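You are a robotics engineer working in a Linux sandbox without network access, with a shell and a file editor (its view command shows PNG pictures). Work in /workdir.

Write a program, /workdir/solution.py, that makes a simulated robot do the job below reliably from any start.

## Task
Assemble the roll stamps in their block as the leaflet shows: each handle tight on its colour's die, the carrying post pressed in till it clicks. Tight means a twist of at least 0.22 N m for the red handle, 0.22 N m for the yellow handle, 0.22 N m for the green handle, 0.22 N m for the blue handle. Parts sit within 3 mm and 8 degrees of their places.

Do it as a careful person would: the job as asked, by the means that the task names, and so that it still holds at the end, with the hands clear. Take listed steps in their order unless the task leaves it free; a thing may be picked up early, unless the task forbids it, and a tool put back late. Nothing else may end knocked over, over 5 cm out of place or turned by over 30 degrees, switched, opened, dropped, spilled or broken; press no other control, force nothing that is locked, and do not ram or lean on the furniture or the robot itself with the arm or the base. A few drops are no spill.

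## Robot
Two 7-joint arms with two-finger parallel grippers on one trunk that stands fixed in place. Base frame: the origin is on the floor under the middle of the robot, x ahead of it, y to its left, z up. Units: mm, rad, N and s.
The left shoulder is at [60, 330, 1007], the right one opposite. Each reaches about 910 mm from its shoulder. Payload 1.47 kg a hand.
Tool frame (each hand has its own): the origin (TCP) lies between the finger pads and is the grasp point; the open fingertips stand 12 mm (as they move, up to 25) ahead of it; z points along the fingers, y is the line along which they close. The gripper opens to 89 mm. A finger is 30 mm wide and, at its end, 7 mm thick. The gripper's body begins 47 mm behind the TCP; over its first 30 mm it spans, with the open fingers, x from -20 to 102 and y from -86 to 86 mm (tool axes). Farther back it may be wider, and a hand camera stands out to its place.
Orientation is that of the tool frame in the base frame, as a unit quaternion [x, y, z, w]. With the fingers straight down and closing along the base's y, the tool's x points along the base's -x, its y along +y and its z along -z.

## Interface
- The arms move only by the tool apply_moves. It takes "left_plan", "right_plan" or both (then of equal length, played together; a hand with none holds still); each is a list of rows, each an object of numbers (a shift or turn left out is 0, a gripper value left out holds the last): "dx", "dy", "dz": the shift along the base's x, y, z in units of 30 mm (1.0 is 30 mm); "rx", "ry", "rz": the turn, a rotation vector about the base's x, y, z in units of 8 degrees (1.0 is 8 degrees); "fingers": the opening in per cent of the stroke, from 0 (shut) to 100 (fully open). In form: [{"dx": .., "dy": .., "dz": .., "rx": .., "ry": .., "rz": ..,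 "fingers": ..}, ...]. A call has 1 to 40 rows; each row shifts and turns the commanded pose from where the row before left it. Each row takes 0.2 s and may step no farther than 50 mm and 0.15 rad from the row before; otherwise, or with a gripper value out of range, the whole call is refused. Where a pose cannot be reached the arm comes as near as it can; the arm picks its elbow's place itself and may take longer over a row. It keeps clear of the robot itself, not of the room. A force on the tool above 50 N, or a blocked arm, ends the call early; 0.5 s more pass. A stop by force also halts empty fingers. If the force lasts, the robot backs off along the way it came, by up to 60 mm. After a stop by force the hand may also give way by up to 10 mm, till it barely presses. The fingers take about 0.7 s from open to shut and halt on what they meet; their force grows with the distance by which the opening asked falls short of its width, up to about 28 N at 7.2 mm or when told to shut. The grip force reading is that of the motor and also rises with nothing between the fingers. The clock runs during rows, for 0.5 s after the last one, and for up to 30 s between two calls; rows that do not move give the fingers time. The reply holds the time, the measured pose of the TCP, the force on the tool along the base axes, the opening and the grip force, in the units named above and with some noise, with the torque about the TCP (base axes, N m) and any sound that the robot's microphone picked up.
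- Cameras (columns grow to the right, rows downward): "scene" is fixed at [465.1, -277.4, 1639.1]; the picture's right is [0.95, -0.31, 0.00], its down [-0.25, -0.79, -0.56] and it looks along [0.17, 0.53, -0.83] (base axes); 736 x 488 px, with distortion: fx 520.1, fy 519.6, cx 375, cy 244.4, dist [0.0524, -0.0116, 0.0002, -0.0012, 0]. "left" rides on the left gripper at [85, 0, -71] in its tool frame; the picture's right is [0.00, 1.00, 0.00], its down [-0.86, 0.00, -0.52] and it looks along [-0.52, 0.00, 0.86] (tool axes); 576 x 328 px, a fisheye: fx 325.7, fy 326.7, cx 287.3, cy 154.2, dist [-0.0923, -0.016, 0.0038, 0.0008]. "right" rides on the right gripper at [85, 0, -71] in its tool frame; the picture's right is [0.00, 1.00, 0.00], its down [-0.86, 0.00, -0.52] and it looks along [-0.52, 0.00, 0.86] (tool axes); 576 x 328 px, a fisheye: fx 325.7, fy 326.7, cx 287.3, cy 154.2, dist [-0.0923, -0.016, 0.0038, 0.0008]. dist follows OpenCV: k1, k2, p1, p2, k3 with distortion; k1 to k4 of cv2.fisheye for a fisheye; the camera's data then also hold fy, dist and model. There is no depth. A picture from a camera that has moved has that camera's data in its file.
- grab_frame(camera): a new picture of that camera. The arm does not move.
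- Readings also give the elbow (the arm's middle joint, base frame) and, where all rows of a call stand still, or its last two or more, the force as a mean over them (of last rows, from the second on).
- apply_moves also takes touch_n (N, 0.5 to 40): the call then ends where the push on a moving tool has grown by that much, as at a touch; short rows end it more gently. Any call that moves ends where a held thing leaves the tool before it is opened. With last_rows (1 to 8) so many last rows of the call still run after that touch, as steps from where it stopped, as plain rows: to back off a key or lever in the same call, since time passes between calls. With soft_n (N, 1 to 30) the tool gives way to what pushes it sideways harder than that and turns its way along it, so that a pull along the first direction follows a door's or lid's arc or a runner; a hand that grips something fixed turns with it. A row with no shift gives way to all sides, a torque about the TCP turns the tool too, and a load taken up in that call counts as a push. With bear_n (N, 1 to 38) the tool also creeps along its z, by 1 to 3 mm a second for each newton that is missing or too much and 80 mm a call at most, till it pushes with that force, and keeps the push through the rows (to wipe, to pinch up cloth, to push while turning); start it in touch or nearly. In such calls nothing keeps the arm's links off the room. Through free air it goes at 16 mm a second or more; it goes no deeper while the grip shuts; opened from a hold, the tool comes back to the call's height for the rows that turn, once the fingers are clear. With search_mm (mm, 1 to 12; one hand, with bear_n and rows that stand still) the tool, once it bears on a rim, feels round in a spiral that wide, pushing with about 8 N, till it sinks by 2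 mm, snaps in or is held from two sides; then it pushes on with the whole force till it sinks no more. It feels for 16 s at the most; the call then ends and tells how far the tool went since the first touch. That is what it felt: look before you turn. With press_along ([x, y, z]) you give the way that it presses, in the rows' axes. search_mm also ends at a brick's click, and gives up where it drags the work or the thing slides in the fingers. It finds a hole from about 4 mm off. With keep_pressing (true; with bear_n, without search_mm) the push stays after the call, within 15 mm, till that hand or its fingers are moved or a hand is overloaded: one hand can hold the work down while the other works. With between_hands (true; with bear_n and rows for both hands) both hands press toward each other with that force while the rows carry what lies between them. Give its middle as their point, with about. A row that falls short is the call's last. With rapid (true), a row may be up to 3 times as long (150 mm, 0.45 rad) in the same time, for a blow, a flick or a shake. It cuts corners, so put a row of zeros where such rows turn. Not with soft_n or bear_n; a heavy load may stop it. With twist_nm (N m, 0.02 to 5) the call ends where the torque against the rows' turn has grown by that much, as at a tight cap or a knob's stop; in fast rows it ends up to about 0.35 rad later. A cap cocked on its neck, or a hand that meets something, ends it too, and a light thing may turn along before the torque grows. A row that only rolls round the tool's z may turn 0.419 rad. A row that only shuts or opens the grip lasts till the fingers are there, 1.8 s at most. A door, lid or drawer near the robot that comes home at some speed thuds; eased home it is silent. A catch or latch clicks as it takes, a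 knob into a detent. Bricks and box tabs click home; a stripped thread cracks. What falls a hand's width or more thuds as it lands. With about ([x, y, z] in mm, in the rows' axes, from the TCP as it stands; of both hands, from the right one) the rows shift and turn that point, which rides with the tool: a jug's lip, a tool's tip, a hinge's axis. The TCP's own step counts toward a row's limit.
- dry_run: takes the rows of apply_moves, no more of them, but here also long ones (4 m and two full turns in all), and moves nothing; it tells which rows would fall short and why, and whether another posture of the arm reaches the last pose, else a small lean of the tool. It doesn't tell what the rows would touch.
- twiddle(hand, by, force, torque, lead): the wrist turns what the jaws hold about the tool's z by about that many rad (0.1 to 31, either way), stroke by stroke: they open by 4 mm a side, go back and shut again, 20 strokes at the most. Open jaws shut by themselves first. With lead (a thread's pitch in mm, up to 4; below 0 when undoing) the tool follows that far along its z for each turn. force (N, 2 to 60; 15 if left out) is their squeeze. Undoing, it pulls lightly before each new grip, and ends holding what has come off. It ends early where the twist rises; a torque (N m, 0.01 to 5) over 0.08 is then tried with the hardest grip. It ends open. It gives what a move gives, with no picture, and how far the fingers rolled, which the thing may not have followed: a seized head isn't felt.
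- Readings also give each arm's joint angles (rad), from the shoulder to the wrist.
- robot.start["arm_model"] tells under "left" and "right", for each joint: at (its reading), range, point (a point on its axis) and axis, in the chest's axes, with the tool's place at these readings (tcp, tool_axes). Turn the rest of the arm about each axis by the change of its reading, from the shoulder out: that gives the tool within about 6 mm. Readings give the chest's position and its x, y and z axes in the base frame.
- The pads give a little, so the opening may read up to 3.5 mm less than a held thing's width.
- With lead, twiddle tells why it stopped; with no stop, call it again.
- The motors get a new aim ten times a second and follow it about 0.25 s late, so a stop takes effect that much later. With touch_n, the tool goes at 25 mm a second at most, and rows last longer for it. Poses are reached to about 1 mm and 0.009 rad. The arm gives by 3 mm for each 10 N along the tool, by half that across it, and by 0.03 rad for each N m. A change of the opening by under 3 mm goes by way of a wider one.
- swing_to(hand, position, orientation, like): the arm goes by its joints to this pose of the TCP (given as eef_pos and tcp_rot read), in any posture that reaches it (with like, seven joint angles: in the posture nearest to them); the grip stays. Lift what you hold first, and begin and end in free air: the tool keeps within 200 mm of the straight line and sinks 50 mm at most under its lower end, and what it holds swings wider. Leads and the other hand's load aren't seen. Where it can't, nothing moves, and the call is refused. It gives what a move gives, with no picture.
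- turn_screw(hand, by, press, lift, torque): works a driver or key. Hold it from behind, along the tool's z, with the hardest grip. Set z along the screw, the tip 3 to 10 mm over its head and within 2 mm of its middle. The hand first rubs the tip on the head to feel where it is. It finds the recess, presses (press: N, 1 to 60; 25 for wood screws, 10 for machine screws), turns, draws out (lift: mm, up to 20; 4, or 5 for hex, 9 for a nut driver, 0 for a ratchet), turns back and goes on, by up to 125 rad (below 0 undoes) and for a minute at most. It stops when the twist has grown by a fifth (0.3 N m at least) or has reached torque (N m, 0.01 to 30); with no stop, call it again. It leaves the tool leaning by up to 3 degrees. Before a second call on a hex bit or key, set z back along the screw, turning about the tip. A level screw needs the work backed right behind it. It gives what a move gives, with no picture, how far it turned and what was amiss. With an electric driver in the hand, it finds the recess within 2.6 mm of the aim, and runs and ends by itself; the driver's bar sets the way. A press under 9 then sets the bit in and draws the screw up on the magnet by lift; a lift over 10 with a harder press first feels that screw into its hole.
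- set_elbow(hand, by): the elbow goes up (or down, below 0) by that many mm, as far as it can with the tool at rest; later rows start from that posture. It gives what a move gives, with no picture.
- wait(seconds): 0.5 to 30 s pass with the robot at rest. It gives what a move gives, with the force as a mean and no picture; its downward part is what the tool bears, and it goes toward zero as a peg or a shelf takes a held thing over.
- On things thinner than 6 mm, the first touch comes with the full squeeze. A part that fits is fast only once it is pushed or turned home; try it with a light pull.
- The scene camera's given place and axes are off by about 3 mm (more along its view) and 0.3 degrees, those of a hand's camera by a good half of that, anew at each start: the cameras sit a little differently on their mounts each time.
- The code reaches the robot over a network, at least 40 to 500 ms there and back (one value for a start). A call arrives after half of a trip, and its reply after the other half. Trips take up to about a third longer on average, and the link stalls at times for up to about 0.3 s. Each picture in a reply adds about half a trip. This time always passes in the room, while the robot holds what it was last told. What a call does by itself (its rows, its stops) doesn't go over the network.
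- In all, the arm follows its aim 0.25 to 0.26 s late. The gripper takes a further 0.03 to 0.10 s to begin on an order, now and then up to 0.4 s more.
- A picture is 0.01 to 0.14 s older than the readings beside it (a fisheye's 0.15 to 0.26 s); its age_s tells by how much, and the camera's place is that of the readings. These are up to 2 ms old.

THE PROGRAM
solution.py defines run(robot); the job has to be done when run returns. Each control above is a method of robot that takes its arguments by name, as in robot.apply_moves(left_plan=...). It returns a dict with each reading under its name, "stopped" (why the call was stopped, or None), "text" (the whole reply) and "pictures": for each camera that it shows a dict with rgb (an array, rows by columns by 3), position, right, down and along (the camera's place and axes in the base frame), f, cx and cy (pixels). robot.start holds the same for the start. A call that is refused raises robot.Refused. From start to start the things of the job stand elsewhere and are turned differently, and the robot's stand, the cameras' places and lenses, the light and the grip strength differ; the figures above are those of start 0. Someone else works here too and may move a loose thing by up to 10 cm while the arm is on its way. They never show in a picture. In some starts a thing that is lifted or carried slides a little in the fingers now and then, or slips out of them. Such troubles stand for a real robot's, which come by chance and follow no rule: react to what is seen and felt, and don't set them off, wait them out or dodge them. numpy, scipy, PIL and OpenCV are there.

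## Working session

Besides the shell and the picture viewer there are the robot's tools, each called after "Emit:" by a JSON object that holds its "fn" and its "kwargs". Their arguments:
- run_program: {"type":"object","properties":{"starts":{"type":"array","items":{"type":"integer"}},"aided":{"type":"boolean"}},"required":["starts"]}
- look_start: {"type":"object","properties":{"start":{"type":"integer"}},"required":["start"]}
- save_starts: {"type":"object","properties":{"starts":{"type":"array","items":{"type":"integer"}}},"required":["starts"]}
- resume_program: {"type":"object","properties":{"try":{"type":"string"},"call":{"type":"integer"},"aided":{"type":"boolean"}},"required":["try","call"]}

Start 0 reads:
clock: 0.0
left_eef_pos: [488.6, 378.7, 1000.4]
left_tcp_rot: [0.0, 1.0, 0.0, 0.0]
left_contact_force: [0.1, -0.2, -0.1]
left_ft_torque: [0.04, 0.01, -0.02]
left_width: 88.9
left_gripper_force: 0.0
left_joint angles: [-1.609, 0.895, 1.939, 2.039, -0.817, 1.539, -2.595]
left_elbow: [99.7, 551.2, 1203.9]
right_eef_pos: [452.5, -97.0, 1039.1]
right_tcp_rot: [0.0, 1.0, 0.0, 0.0]
right_contact_force: [-0.1, 0.4, -0.5]
right_ft_torque: [-0.02, -0.03, 0.01]
right_width: 88.8
right_gripper_force: 0.1
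right_joint angles: [0.459, -0.079, 0.073, 1.92, 0.005, 1.299, -2.611]
right_elbow: [86.4, -312.2, 1304.1]
chest position: [0.1, 0.2, 1007.0]
chest axes: [[1.0, 0.0, 0.0], [0.0, 1.0, 0.0], [0.0, 0.0, 1.0]]
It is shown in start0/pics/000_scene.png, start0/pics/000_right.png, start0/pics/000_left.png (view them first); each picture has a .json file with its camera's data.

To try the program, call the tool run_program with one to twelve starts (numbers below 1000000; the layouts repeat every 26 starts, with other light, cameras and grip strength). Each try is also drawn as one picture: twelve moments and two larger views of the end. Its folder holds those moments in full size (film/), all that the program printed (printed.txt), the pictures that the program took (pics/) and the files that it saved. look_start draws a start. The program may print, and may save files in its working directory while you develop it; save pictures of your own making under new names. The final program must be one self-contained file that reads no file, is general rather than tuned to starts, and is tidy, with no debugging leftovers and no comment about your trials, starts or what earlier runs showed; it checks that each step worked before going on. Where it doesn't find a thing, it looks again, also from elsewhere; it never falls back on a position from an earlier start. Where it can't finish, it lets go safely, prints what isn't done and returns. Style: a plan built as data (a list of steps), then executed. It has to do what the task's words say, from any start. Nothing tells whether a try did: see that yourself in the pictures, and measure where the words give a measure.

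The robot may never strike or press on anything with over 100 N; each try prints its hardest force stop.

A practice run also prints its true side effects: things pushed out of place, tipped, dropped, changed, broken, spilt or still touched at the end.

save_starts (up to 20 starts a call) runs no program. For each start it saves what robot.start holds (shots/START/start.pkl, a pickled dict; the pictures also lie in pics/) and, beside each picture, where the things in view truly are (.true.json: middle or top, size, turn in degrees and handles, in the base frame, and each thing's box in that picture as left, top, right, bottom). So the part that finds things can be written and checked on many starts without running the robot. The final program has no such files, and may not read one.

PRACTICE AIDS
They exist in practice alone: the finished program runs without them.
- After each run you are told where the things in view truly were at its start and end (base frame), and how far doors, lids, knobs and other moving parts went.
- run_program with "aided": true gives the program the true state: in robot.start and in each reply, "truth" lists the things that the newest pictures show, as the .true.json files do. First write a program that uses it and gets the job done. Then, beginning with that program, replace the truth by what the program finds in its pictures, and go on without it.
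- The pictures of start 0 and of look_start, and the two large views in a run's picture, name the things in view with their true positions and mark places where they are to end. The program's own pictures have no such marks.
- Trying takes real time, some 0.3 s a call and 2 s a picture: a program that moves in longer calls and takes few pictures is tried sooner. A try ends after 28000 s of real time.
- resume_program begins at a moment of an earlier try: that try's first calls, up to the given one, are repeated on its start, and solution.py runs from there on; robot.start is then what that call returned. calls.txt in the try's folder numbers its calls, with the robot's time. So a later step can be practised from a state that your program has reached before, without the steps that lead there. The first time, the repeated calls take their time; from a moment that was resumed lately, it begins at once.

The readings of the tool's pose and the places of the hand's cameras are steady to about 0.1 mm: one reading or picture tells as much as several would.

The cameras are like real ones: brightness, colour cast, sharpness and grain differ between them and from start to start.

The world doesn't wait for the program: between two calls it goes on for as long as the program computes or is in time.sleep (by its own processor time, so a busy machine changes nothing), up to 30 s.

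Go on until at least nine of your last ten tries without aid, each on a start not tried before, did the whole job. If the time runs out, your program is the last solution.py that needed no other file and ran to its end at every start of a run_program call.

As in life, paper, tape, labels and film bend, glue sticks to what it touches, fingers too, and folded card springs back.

```bash
cd /workdir; ls -laR . | head -50; cat start0/pics/*.json; nproc; free -g
```

```text
.:
total 16
drwxr-xr-x  4 agent agent 4096 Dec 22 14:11 .
drwxr-xr-x 22 root  root  4096 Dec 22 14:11 ..
drwxr-xr-x  2 agent agent 4096 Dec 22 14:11 pics
drwxr-xr-x  3 agent agent 4096 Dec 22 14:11 start0

./pics:
total 8
drwxr-xr-x 2 agent agent 4096 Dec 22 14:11 .
drwxr-xr-x 4 agent agent 4096 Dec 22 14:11 ..

./start0:
total 12
drwxr-xr-x 3 agent agent 4096 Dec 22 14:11 .
drwxr-xr-x 4 agent agent 4096 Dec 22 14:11 ..
drwxr-xr-x 2 agent agent 4096 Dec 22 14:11 pics

./start0/pics:
total 988
drwxr-xr-x 2 agent agent   4096 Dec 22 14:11 .
drwxr-xr-x 3 agent agent   4096 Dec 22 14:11 ..
-rw-r--r-- 1 agent agent    269 Jan  1  1970 000_left.json
-rw-r--r-- 1 agent agent 252463 Jan  1  1970 000_left.png
-rw-r--r-- 1 agent agent    267 Jan  1  1970 000_right.json
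-rw-r--r-- 1 agent agent 250534 Jan  1  1970 000_right.png
-rw-r--r-- 1 agent agent    275 Jan  1  1970 000_scene.json
-rw-r--r-- 1 agent agent 480932 Jan  1  1970 000_scene.png
{"position": [404.8, 377.6, 1072.0], "right": [0.0007, 1.0, 0.0014], "down": [0.8557, -0.0014, 0.5175], "along": [0.5175, 0.0009, -0.8557], "f": 325.7, "cx": 287.3, "cy": 154.2, "fy": 326.7, "dist": [-0.0923, -0.016, 0.0038, 0.0008], "model": "fisheye", "age_s": 0.153}{"position": [367.7, -97.2, 1109.3], "right": [0.001, 1.0, 0.0017], "down": [0.8558, -0.0017, 0.5174], "along": [0.5174, 0.001, -0.8558], "f": 325.7, "cx": 287.3, "cy": 154.2, "fy": 326.7, "dist": [-0.0923, -0.016, 0.0038, 0.0008], "model": "fisheye", "age_s": 0.158}{"position": [465.1, -277.4, 1639.1], "right": [0.9516, -0.3075, 0.0], "down": [-0.2546, -0.7879, -0.5608], "along": [0.1724, 0.5336, -0.828], "f": 520.1, "cx": 375.0, "cy": 244.4, "fy": 519.6, "dist": [0.0524, -0.0116, 0.0002, -0.0012, 0], "model": "radial", "age_s": 0.051}2
               total        used        free      shared  buff/cache   available
Mem:               3           0           3           0           0           3
Swap:              0           0           0
```

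View /workdir/start0/pics/000_scene.png

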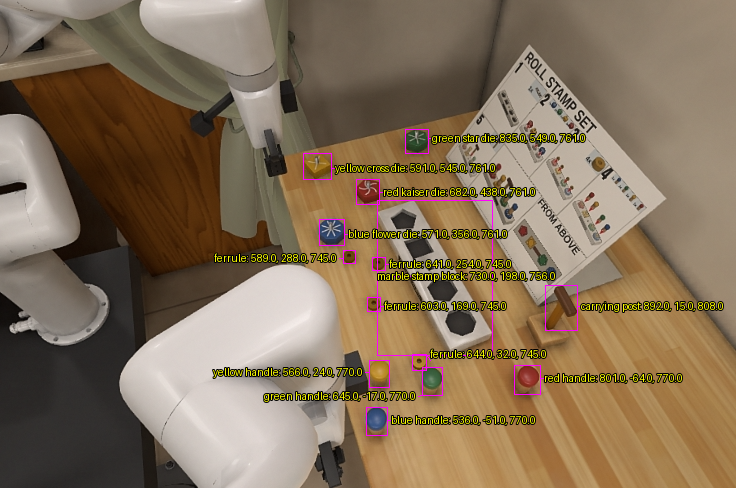

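View /workdir/start0/pics/000_right.png

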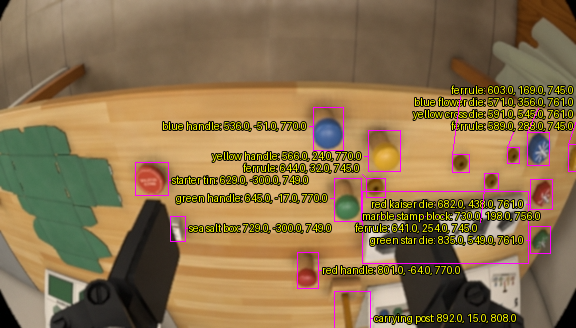

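View /workdir/start0/pics/000_left.png

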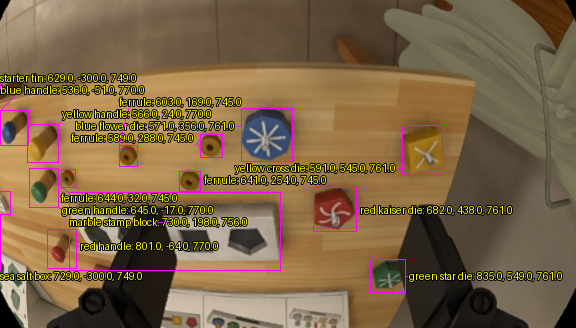

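Emit:
{"fn": "save_starts", "kwargs": {"starts": [0,1,2,3,4,5,6,7,8,9,10,11,12]}}

```text
shots/0: start.pkl, pics/000_scene.true.json, pics/000_right.true.json, pics/000_left.true.json
shots/1: start.pkl, pics/000_scene.true.json, pics/000_right.true.json, pics/000_left.true.json
shots/2: start.pkl, pics/000_scene.true.json, pics/000_right.true.json, pics/000_left.true.json
shots/3: start.pkl, pics/000_scene.true.json, pics/000_right.true.json, pics/000_left.true.json
shots/4: start.pkl, pics/000_scene.true.json, pics/000_right.true.json, pics/000_left.true.json
shots/5: start.pkl, pics/000_scene.true.json, pics/000_right.true.json, pics/000_left.true.json
shots/6: start.pkl, pics/000_scene.true.json, pics/000_right.true.json, pics/000_left.true.json
shots/7: start.pkl, pics/000_scene.true.json, pics/000_right.true.json, pics/000_left.true.json
shots/8: start.pkl, pics/000_scene.true.json, pics/000_right.true.json, pics/000_left.true.json
shots/9: start.pkl, pics/000_scene.true.json, pics/000_right.true.json, pics/000_left.true.json
shots/10: start.pkl, pics/000_scene.true.json, pics/000_right.true.json, pics/000_left.true.json
shots/11: start.pkl, pics/000_scene.true.json, pics/000_right.true.json, pics/000_left.true.json
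shots/12: start.pkl, pics/000_scene.true.json, pics/000_right.true.json, pics/000_left.true.json
```

Emit:
{"fn": "save_starts", "kwargs": {"starts": [13,14,15,16,17,18,19,20,21,22,23,24,25]}}

```text
shots/13: start.pkl, pics/000_scene.true.json, pics/000_right.true.json, pics/000_left.true.json
shots/14: start.pkl, pics/000_scene.true.json, pics/000_right.true.json, pics/000_left.true.json
shots/15: start.pkl, pics/000_scene.true.json, pics/000_right.true.json, pics/000_left.true.json
shots/16: start.pkl, pics/000_scene.true.json, pics/000_right.true.json, pics/000_left.true.json
shots/17: start.pkl, pics/000_scene.true.json, pics/000_right.true.json, pics/000_left.true.json
shots/18: start.pkl, pics/000_scene.true.json, pics/000_right.true.json, pics/000_left.true.json
shots/19: start.pkl, pics/000_scene.true.json, pics/000_right.true.json, pics/000_left.true.json
shots/20: start.pkl, pics/000_scene.true.json, pics/000_right.true.json, pics/000_left.true.json
shots/21: start.pkl, pics/000_scene.true.json, pics/000_right.true.json, pics/000_left.true.json
shots/22: start.pkl, pics/000_scene.true.json, pics/000_right.true.json, pics/000_left.true.json
shots/23: start.pkl, pics/000_scene.true.json, pics/000_right.true.json, pics/000_left.true.json
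shots/24: start.pkl, pics/000_scene.true.json, pics/000_right.true.json, pics/000_left.true.json
shots/25: start.pkl, pics/000_scene.true.json, pics/000_right.true.json, pics/000_left.true.json
```

```bash
cd /workdir; ls shots/0 shots/0/pics; cat shots/0/pics/000_scene.true.json; echo; python3 -c "
import pickle,pprint
d=pickle.load(open('shots/0/start.pkl','rb'))
for k,v in d.items():
    if k=='pictures':
        for c,p in v.items(): print(c,{a:(b.shape if hasattr(b,'shape') and a=='rgb' else b) for a,b in p.items()})
    else: print(k,':',v)
"; python3 --version; pip list 2>/dev/null
```

```text
shots/0:
pics
start.pkl

shots/0/pics:
000_left.json
000_left.png
000_left.true.json
000_right.json
000_right.png
000_right.true.json
000_scene.json
000_scene.png
000_scene.true.json
{"time_s": 0.0, "things": [{"name": "marble stamp block", "centre": [730.0, 198.0, 756.0], "size": [336.0, 86.0, 32.0], "yaw": -86.0, "tilt": 0, "foot_top_z": [740.0, 772.0], "box": [377, 200, 492, 355]}, {"name": "red kaiser die", "centre": [682.0, 438.0, 761.0], "size": [55.0, 53.0, 43.0], "yaw": -73.0, "tilt": 0, "foot_top_z": [740.0, 783.0], "box": [356, 179, 379, 204]}, {"name": "ferrule", "centre": [589.0, 288.0, 745.0], "size": [25.0, 25.0, 10.0], "yaw": -16.0, "tilt": 0, "foot_top_z": [740.0, 750.0], "box": [343, 250, 355, 263]}, {"name": "yellow cross die", "centre": [591.0, 545.0, 761.0], "size": [45.0, 45.0, 43.0], "yaw": -72.0, "tilt": 0, "foot_top_z": [740.0, 783.0], "box": [303, 153, 331, 179]}, {"name": "ferrule", "centre": [641.0, 254.0, 745.0], "size": [25.0, 25.0, 10.0], "yaw": -21.0, "tilt": 0, "foot_top_z": [740.0, 750.0], "box": [372, 257, 385, 270]}, {"name": "green star die", "centre": [835.0, 549.0, 761.0], "size": [58.0, 50.0, 43.0], "yaw": -42.0, "tilt": 0, "foot_top_z":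 [740.0, 783.0], "box": [405, 129, 428, 153]}, {"name": "ferrule", "centre": [644.0, 32.0, 745.0], "size": [25.0, 25.0, 10.0], "yaw": 12.0, "tilt": 0, "foot_top_z": [740.0, 750.0], "box": [412, 354, 426, 370]}, {"name": "blue flower die", "centre": [571.0, 356.0, 761.0], "size": [52.0, 52.0, 43.0], "yaw": -61.0, "tilt": 0, "foot_top_z": [740.0, 783.0], "box": [319, 219, 344, 245]}, {"name": "ferrule", "centre": [603.0, 169.0, 745.0], "size": [25.0, 25.0, 10.0], "yaw": 8.0, "tilt": 0, "foot_top_z": [740.0, 750.0], "box": [367, 297, 380, 311]}, {"name": "red handle", "centre": [801.0, -64.0, 770.0], "size": [34.0, 34.0, 60.0], "yaw": -15.0, "tilt": 0, "foot_top_z": [740.0, 800.0], "box": [514, 365, 540, 394]}, {"name": "yellow handle", "centre": [566.0, 24.0, 770.0], "size": [34.0, 34.0, 60.0], "yaw": -5.0, "tilt": 0, "foot_top_z": [740.0, 800.0], "box": [369, 360, 389, 387]}, {"name": "green handle", "centre": [645.0, -17.0, 770.0], "size": [34.0, 34.0, 60.0], "yaw": 0.0, "tilt": 0, "foot_top_z": [740.0, 800.0], "box": [422, 367, 442, 395]}, {"name": "blue handle", "centre": [536.0, -51.0, 770.0], "size": [34.0, 34.0, 60.0], "yaw": -6.0, "tilt": 0, "foot_top_z": [740.0, 800.0], "box": [366, 407, 387, 435]}, {"name": "carrying post", "centre": [892.0, 15.0, 808.0], "size": [54.0, 16.0, 124.0], "yaw": -93.0, "tilt": 0, "foot_top_z": [746.0, 870.0], "box": [545, 285, 577, 330]}, {"name": "starter tin", "centre": [629.0, -300.0, 749.0], "size": [49.0, 49.0, 19.0], "yaw": -84.0, "tilt": 0, "foot_top_z": [740.0, 759.0]}, {"name": "sea salt box", "centre": [729.0, -300.0, 749.0], "size": [58.0, 38.0, 19.0], "yaw": -94.0, "tilt": 0, "foot_top_z": [740.0, 759.0]}]}
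stopped : None
text : clock: 0.0
left_eef_pos: [488.6, 378.7, 1000.4]
left_tcp_rot: [0.0, 1.0, 0.0, 0.0]
left_contact_force: [0.1, -0.2, -0.1]
left_ft_torque: [0.04, 0.01, -0.02]
left_width: 88.9
left_gripper_force: 0.0
left_joint angles: [-1.609, 0.895, 1.939, 2.039, -0.817, 1.539, -2.595]
left_elbow: [99.7, 551.2, 1203.9]
right_eef_pos: [452.5, -97.0, 1039.1]
right_tcp_rot: [0.0, 1.0, 0.0, 0.0]
right_contact_force: [-0.1, 0.4, -0.5]
right_ft_torque: [-0.02, -0.03, 0.01]
right_width: 88.8
right_gripper_force: 0.1
right_joint angles: [0.459, -0.079, 0.073, 1.92, 0.005, 1.299, -2.611]
right_elbow: [86.4, -312.2, 1304.1]
chest position: [0.1, 0.2, 1007.0]
chest axes: [[1.0, 0.0, 0.0], [0.0, 1.0, 0.0], [0.0, 0.0, 1.0]]
clock : 0.0
left_eef_pos : [488.6, 378.7, 1000.4]
left_tcp_rot : [0.0, 1.0, 0.0, 0.0]
left_contact_force : [0.1, -0.2, -0.1]
left_ft_torque : [0.04, 0.01, -0.02]
left_width : 88.9
left_gripper_force : 0.0
left_joint angles : [-1.609, 0.895, 1.939, 2.039, -0.817, 1.539, -2.595]
left_elbow : [99.7, 551.2, 1203.9]
right_eef_pos : [452.5, -97.0, 1039.1]
right_tcp_rot : [0.0, 1.0, 0.0, 0.0]
right_contact_force : [-0.1, 0.4, -0.5]
right_ft_torque : [-0.02, -0.03, 0.01]
right_width : 88.8
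right_gripper_force : 0.1
right_joint angles : [0.459, -0.079, 0.073, 1.92, 0.005, 1.299, -2.611]
right_elbow : [86.4, -312.2, 1304.1]
chest position : [0.1, 0.2, 1007.0]
chest axes : [[1.0, 0.0, 0.0], [0.0, 1.0, 0.0], [0.0, 0.0, 1.0]]
scene {'position': array([ 465.1, -277.4, 1639.1]), 'right': array([ 0.9516, -0.3075,  0.    ]), 'down': array([-0.2546, -0.7879, -0.5608]), 'along': array([ 0.1724,  0.5336, -0.828 ]), 'f': 520.1, 'cx': 375.0, 'cy': 244.4, 'fy': 519.6, 'dist': array([ 0.0524, -0.0116,  0.0002, -0.0012,  0.    ]), 'model': 'radial', 'age_s': 0.051, 'rgb': (488, 736, 3)}
right {'position': array([ 367.7,  -97.2, 1109.3]), 'right': array([0.001 , 1.    , 0.0017]), 'down': array([ 0.8558, -0.0017,  0.5174]), 'along': array([ 0.5174,  0.001 , -0.8558]), 'f': 325.7, 'cx': 287.3, 'cy': 154.2, 'fy': 326.7, 'dist': array([-0.0923, -0.016 ,  0.0038,  0.0008]), 'model': 'fisheye', 'age_s': 0.158, 'rgb': (328, 576, 3)}
left {'position': array([ 404.8,  377.6, 1072. ]), 'right': array([7.0e-04, 1.0e+00, 1.4e-03]), 'down': array([ 0.8557, -0.0014,  0.5175]), 'along': array([ 0.5175,  0.0009, -0.8557]), 'f': 325.7, 'cx': 287.3, 'cy': 154.2, 'fy': 326.7, 'dist': array([-0.0923, -0.016 ,  0.0038,  0.0008]), 'model': 'fisheye', 'age_s': 0.153, 'rgb': (328, 576, 3)}
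arm_model : {'left': {'at': [-1.60919, 0.89588, 1.93836, 2.03802, -0.81681, 1.53973, -2.59443], 'range': [[-3.05433, 3.05433], [-2.02458, 2.05949], [-3.05433, 3.05433], [-0.05236, 3.15905], [-3.05433, 3.05433], [-1.65806, 3.10669], [-3.05433, 3.05433]], 'point': [[60.0, 330.0, 0.0], [60.0, 330.0, 0.0], [51.2, 558.6, 183.1], [100.6, 548.7, 197.8], [423.8, 418.1, 240.2], [423.8, 418.1, 240.2], [488.7, 378.6, 143.2]], 'axis': [[0.0, 0.0, -1.0], [-0.9993, -0.0384, 0.0], [0.03, -0.7802, -0.6248], [0.3366, 0.5965, -0.7286], [-0.8538, 0.5198, 0.031], [0.52, 0.8542, 0.0], [0.0, 0.0, 1.0]], 'slides': [False, False, False, False, False, False, False], 'tcp': [488.7, 378.6, -6.6], 'tool_axes': [[-1.0, -0.0003, 0.0], [-0.0003, 1.0, 0.0], [0.0, 0.0, -1.0]]}, 'right': {'at': [0.45937, -0.07767, 0.07313, 1.91986, 0.00593, 1.29922, -2.61084], 'range': [[-3.05433, 3.05433], [-2.02458, 2.05949], [-3.05433, 3.05433], [-0.05236, 3.15905], [-3.05433, 3.05433], [-1.65806, 3.10669], [-3.05433, 3.05433]], 'point': [[60.0, -330.0, 0.0], [60.0, -330.0, 0.0], [39.6, -340.1, 292.1], [84.7, -313.5, 296.2], [387.0, -135.6, 279.0], [387.0, -135.6, 279.0], [452.5, -97.1, 182.0]], 'axis': [[0.0, 0.0, 1.0], [-0.4434, 0.8963, 0.0], [-0.0696, -0.0344, 0.997], [-0.5076, 0.8616, -0.0057], [0.8308, 0.4877, -0.2682], [-0.5062, 0.8624, 0.0], [0.0001, 0.0, -1.0]], 'slides': [False, False, False, False, False, False, False], 'tcp': [452.5, -97.1, 32.2], 'tool_axes': [[-1.0, 0.0, -0.0001], [0.0, 1.0, 0.0], [0.0001, 0.0, -1.0]]}}
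Python 3.13.15
```

```bash
cd /workdir; python3 -c "
import numpy, scipy, PIL, cv2
print(numpy.__version__, scipy.__version__, PIL.__version__, cv2.__version__)
from PIL import Image
im=Image.open('shots/0/pics/000_scene.png').crop((280,30,700,450)).resize((1470,1470),Image.BICUBIC); im.save('/tmp/a.png')
ims=[Image.open(f'shots/{i}/pics/000_scene.png') for i in range(1,7)]
W=Image.new('RGB',(736*2,488*3))
for i,m in enumerate(ims): W.paste(m,((i%2)*736,(i//2)*488))
W.save('/tmp/b.png')
"; python3 -c "import matplotlib"; python3 -c "import mujoco"
```

```text
2.3.5 1.16.1 12.3.0 4.12.0Traceback (most recent call last):
  File "<string>", line 1, in <module>
    import matplotlib
ModuleNotFoundError: No module named 'matplotlib'
```

View /tmp/a.png

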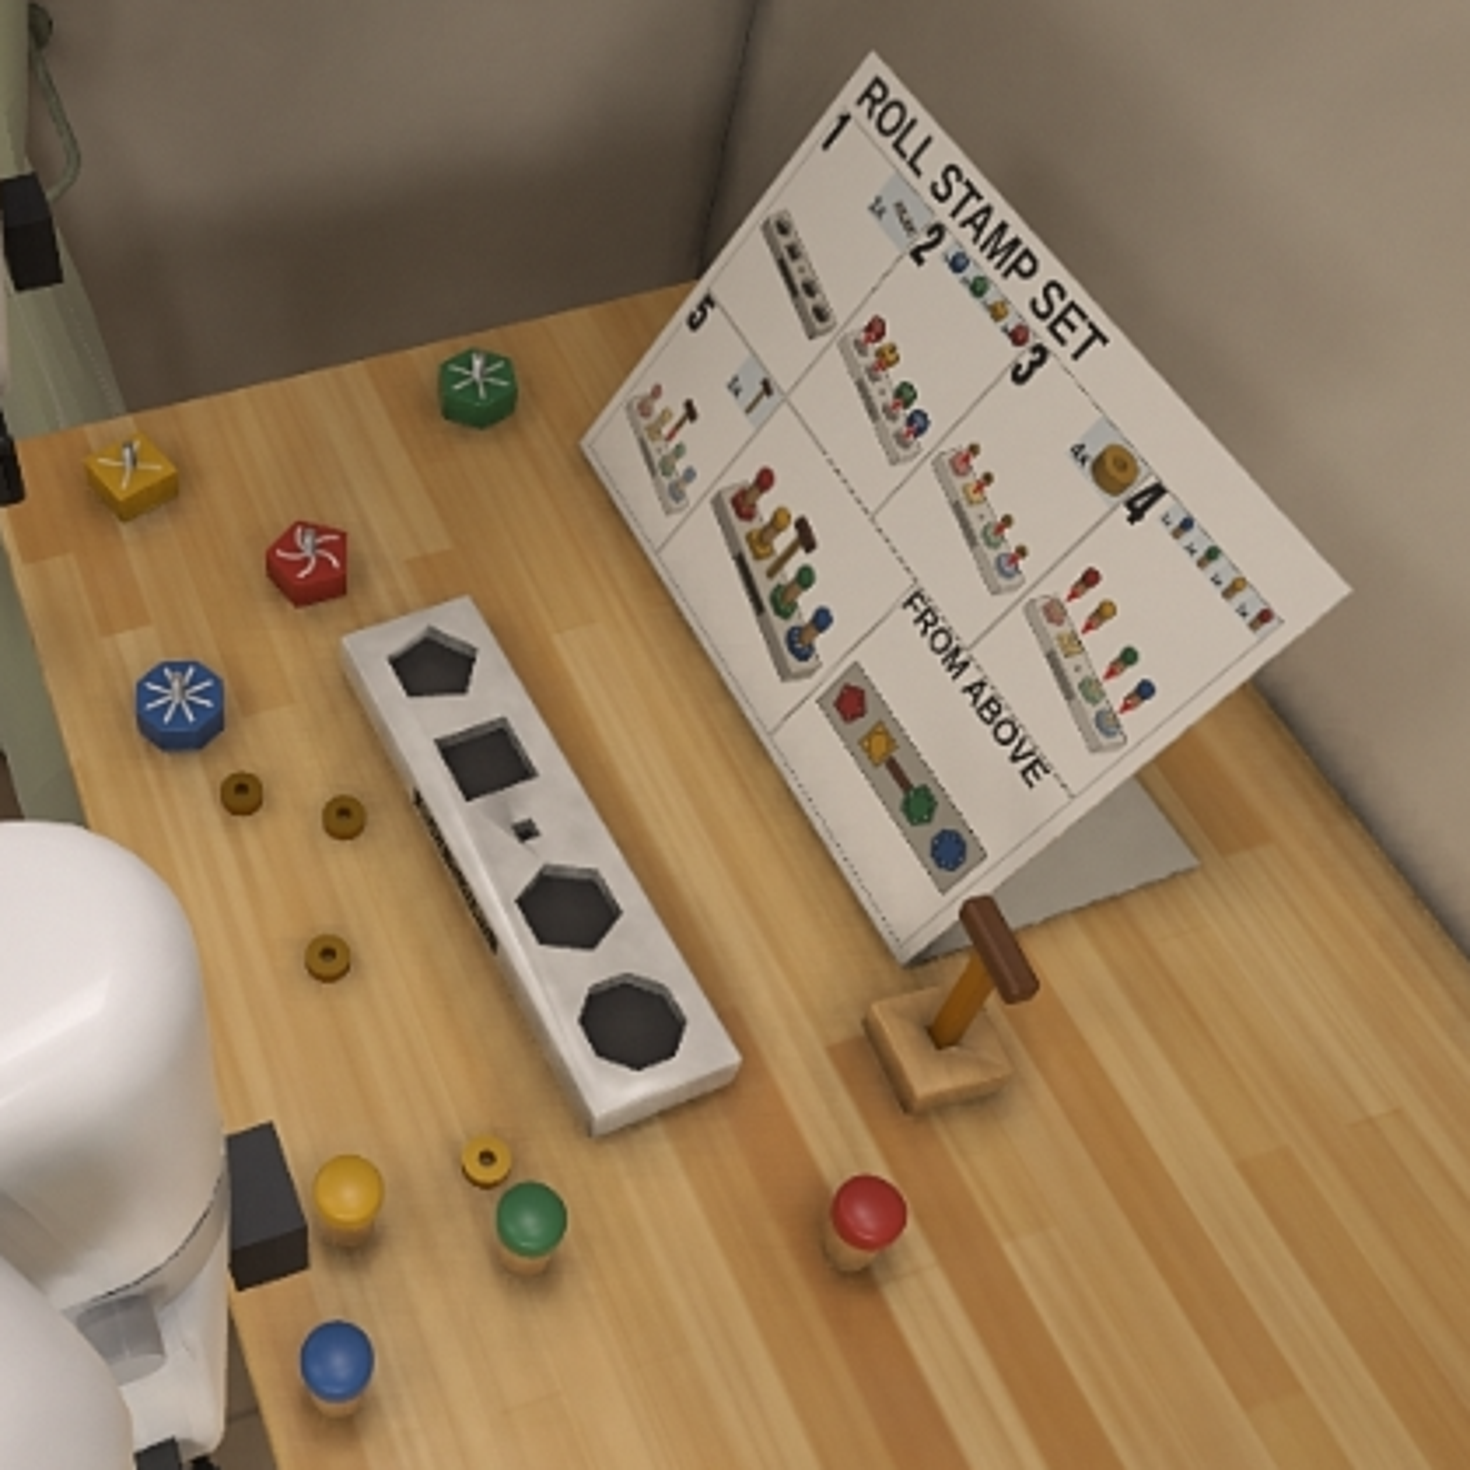

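View /tmp/b.png

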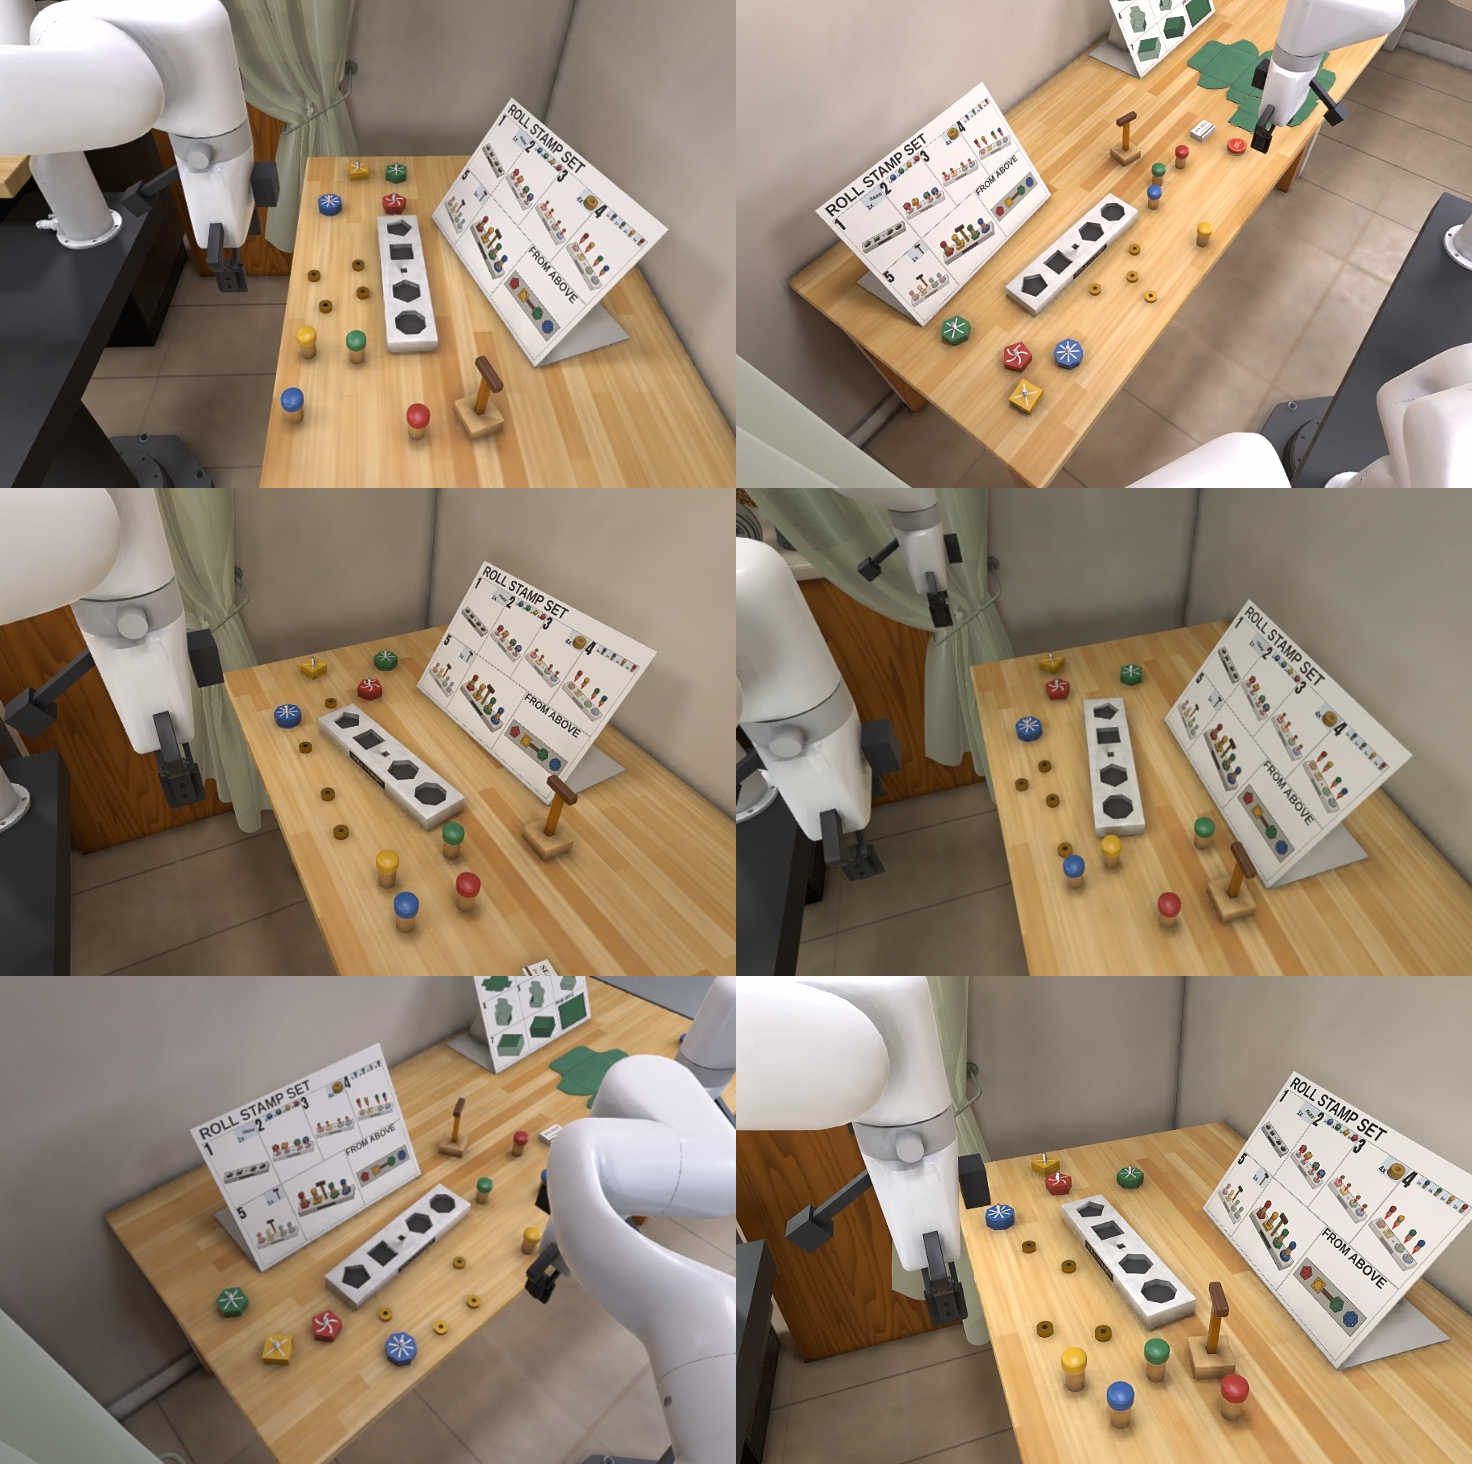

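```bash
cd /workdir; cat > /tmp/tab.py <<'E'
import json,pickle,numpy as np,collections
allk=collections.defaultdict(list)
for s in range(26):
    T={}
    fer=set()
    for c in ['scene','left','right']:
        for t in json.load(open(f'shots/{s}/pics/000_{c}.true.json'))['things']:
            if t['name']=='ferrule': fer.add(tuple(t['centre']))
            else: T[t['name']]=t
    d=pickle.load(open(f'shots/{s}/start.pkl','rb'))
    print(s,'cam',d['pictures']['scene']['position'],round(d['pictures']['scene']['f']),d['pictures']['scene']['rgb'].shape,d['pictures']['left']['rgb'].shape,'L',d['left_eef_pos'],'R',d['right_eef_pos'],d['chest position'])
    print('   ',' '.join(f"{k.split()[0][:3]}{k.split()[-1][0]}({t['centre'][0]:.0f},{t['centre'][1]:.0f},{t['yaw']:.0f})" for k,t in T.items()))
    print('    fer',[(int(a),int(b),int(c)) for a,b,c in fer])
    for k,t in T.items(): allk[k].append(t['centre']+[t['yaw']]+t['size'])
    for f in fer: allk['fer'].append(list(f)+[0,0,0,0])
for k,v in allk.items():
    v=np.array(v); print(k,len(v),v.min(0),v.max(0))
E
python3 /tmp/tab.py
```

```text
0 cam [ 465.1 -277.4 1639.1] 520 (488, 736, 3) (328, 576, 3) L [488.6, 378.7, 1000.4] R [452.5, -97.0, 1039.1] [0.1, 0.2, 1007.0]
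    marb(730,198,-86) redd(682,438,-73) yeld(591,545,-72) gred(835,549,-42) blud(571,356,-61) redh(801,-64,-15) yelh(566,24,-5) greh(645,-17,0) bluh(536,-51,-6) carp(892,15,-93) stat(629,-300,-84) seab(729,-300,-94)
    fer [(641, 254, 745), (644, 32, 745), (603, 169, 745), (589, 288, 745)]
1 cam [ 653.3 -527.3 1473.6] 514 (488, 736, 3) (328, 576, 3) L [408.2, 218.1, 1026.4] R [502.5, -84.9, 1056.0] [-0.0, 0.0, 1006.8]
    marb(723,163,-88) redd(718,396,-78) yeld(633,528,-79) gred(727,517,-36) blud(569,395,-35) redh(724,-149,23) yelh(550,-3,-29) greh(633,-14,-23) bluh(539,-120,-5) carp(820,-129,-70) stat(629,-300,-84) seab(729,-300,-94)
    fer [(644, 130, 745), (574, 98, 745), (547, 177, 745), (634, 205, 745)]
2 cam [ 278.9  715.7 1721.5] 546 (488, 736, 3) (328, 576, 3) L [293.5, 655.5, 1045.8] R [492.0, -70.7, 1045.2] [-0.1, -0.1, 1007.0]Traceback (most recent call last):
  File "/tmp/tab.py", line 12, in <module>
    print('   ',' '.join(f"{k.split()[0][:3]}{k.split()[-1][0]}({t['centre'][0]:.0f},{t['centre'][1]:.0f},{t['yaw']:.0f})" for k,t in T.items()))
                ~~~~~~~~^^^^^^^^^^^^^^^^^^^^^^^^^^^^^^^^^^^^^^^^^^^^^^^^^^^^^^^^^^^^^^^^^^^^^^^^^^^^^^^^^^^^^^^^^^^^^^^^^^^^^^^^^^^^^^^^^^^^^^^^
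  File "/tmp/tab.py", line 12, in <genexpr>
    print('   ',' '.join(f"{k.split()[0][:3]}{k.split()[-1][0]}({t['centre'][0]:.0f},{t['centre'][1]:.0f},{t['yaw']:.0f})" for k,t in T.items()))
                                                                                                           ~^^^^^^^
KeyError: 'yaw'
```

Emit:
{"fn": "look_start", "kwargs": {"start": 5}}

```text
clock: 0.0
left_eef_pos: [396.3, 239.0, 1071.2]
left_tcp_rot: [0.0, 1.0, 0.0, 0.001]
left_contact_force: [0.0, 0.0, 0.3]
left_ft_torque: [-0.02, 0.0, 0.02]
left_width: 88.7
left_gripper_force: 0.1
left_joint angles: [1.442, -0.757, -0.801, 2.135, -0.517, 1.587, -2.353]
left_elbow: [75.5, 506.4, 1244.1]
right_eef_pos: [453.1, -94.6, 1020.0]
right_tcp_rot: [0.0, 1.0, 0.0, 0.0]
right_contact_force: [-0.2, -0.3, 0.2]
right_ft_torque: [0.04, 0.01, 0.02]
right_width: 89.2
right_gripper_force: 0.0
right_joint angles: [0.442, -0.066, 0.094, 1.962, 0.007, 1.246, -2.608]
right_elbow: [87.2, -312.2, 1302.9]
chest position: [-0.1, -0.0, 1007.0]
chest axes: [[1.0, 0.0, 0.0], [0.0, 1.0, 0.0], [0.0, 0.0, 1.0]]
pictures: runs/003_start5/pics/000_scene.png, runs/003_start5/pics/000_right.png, runs/003_start5/pics/000_left.png
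```

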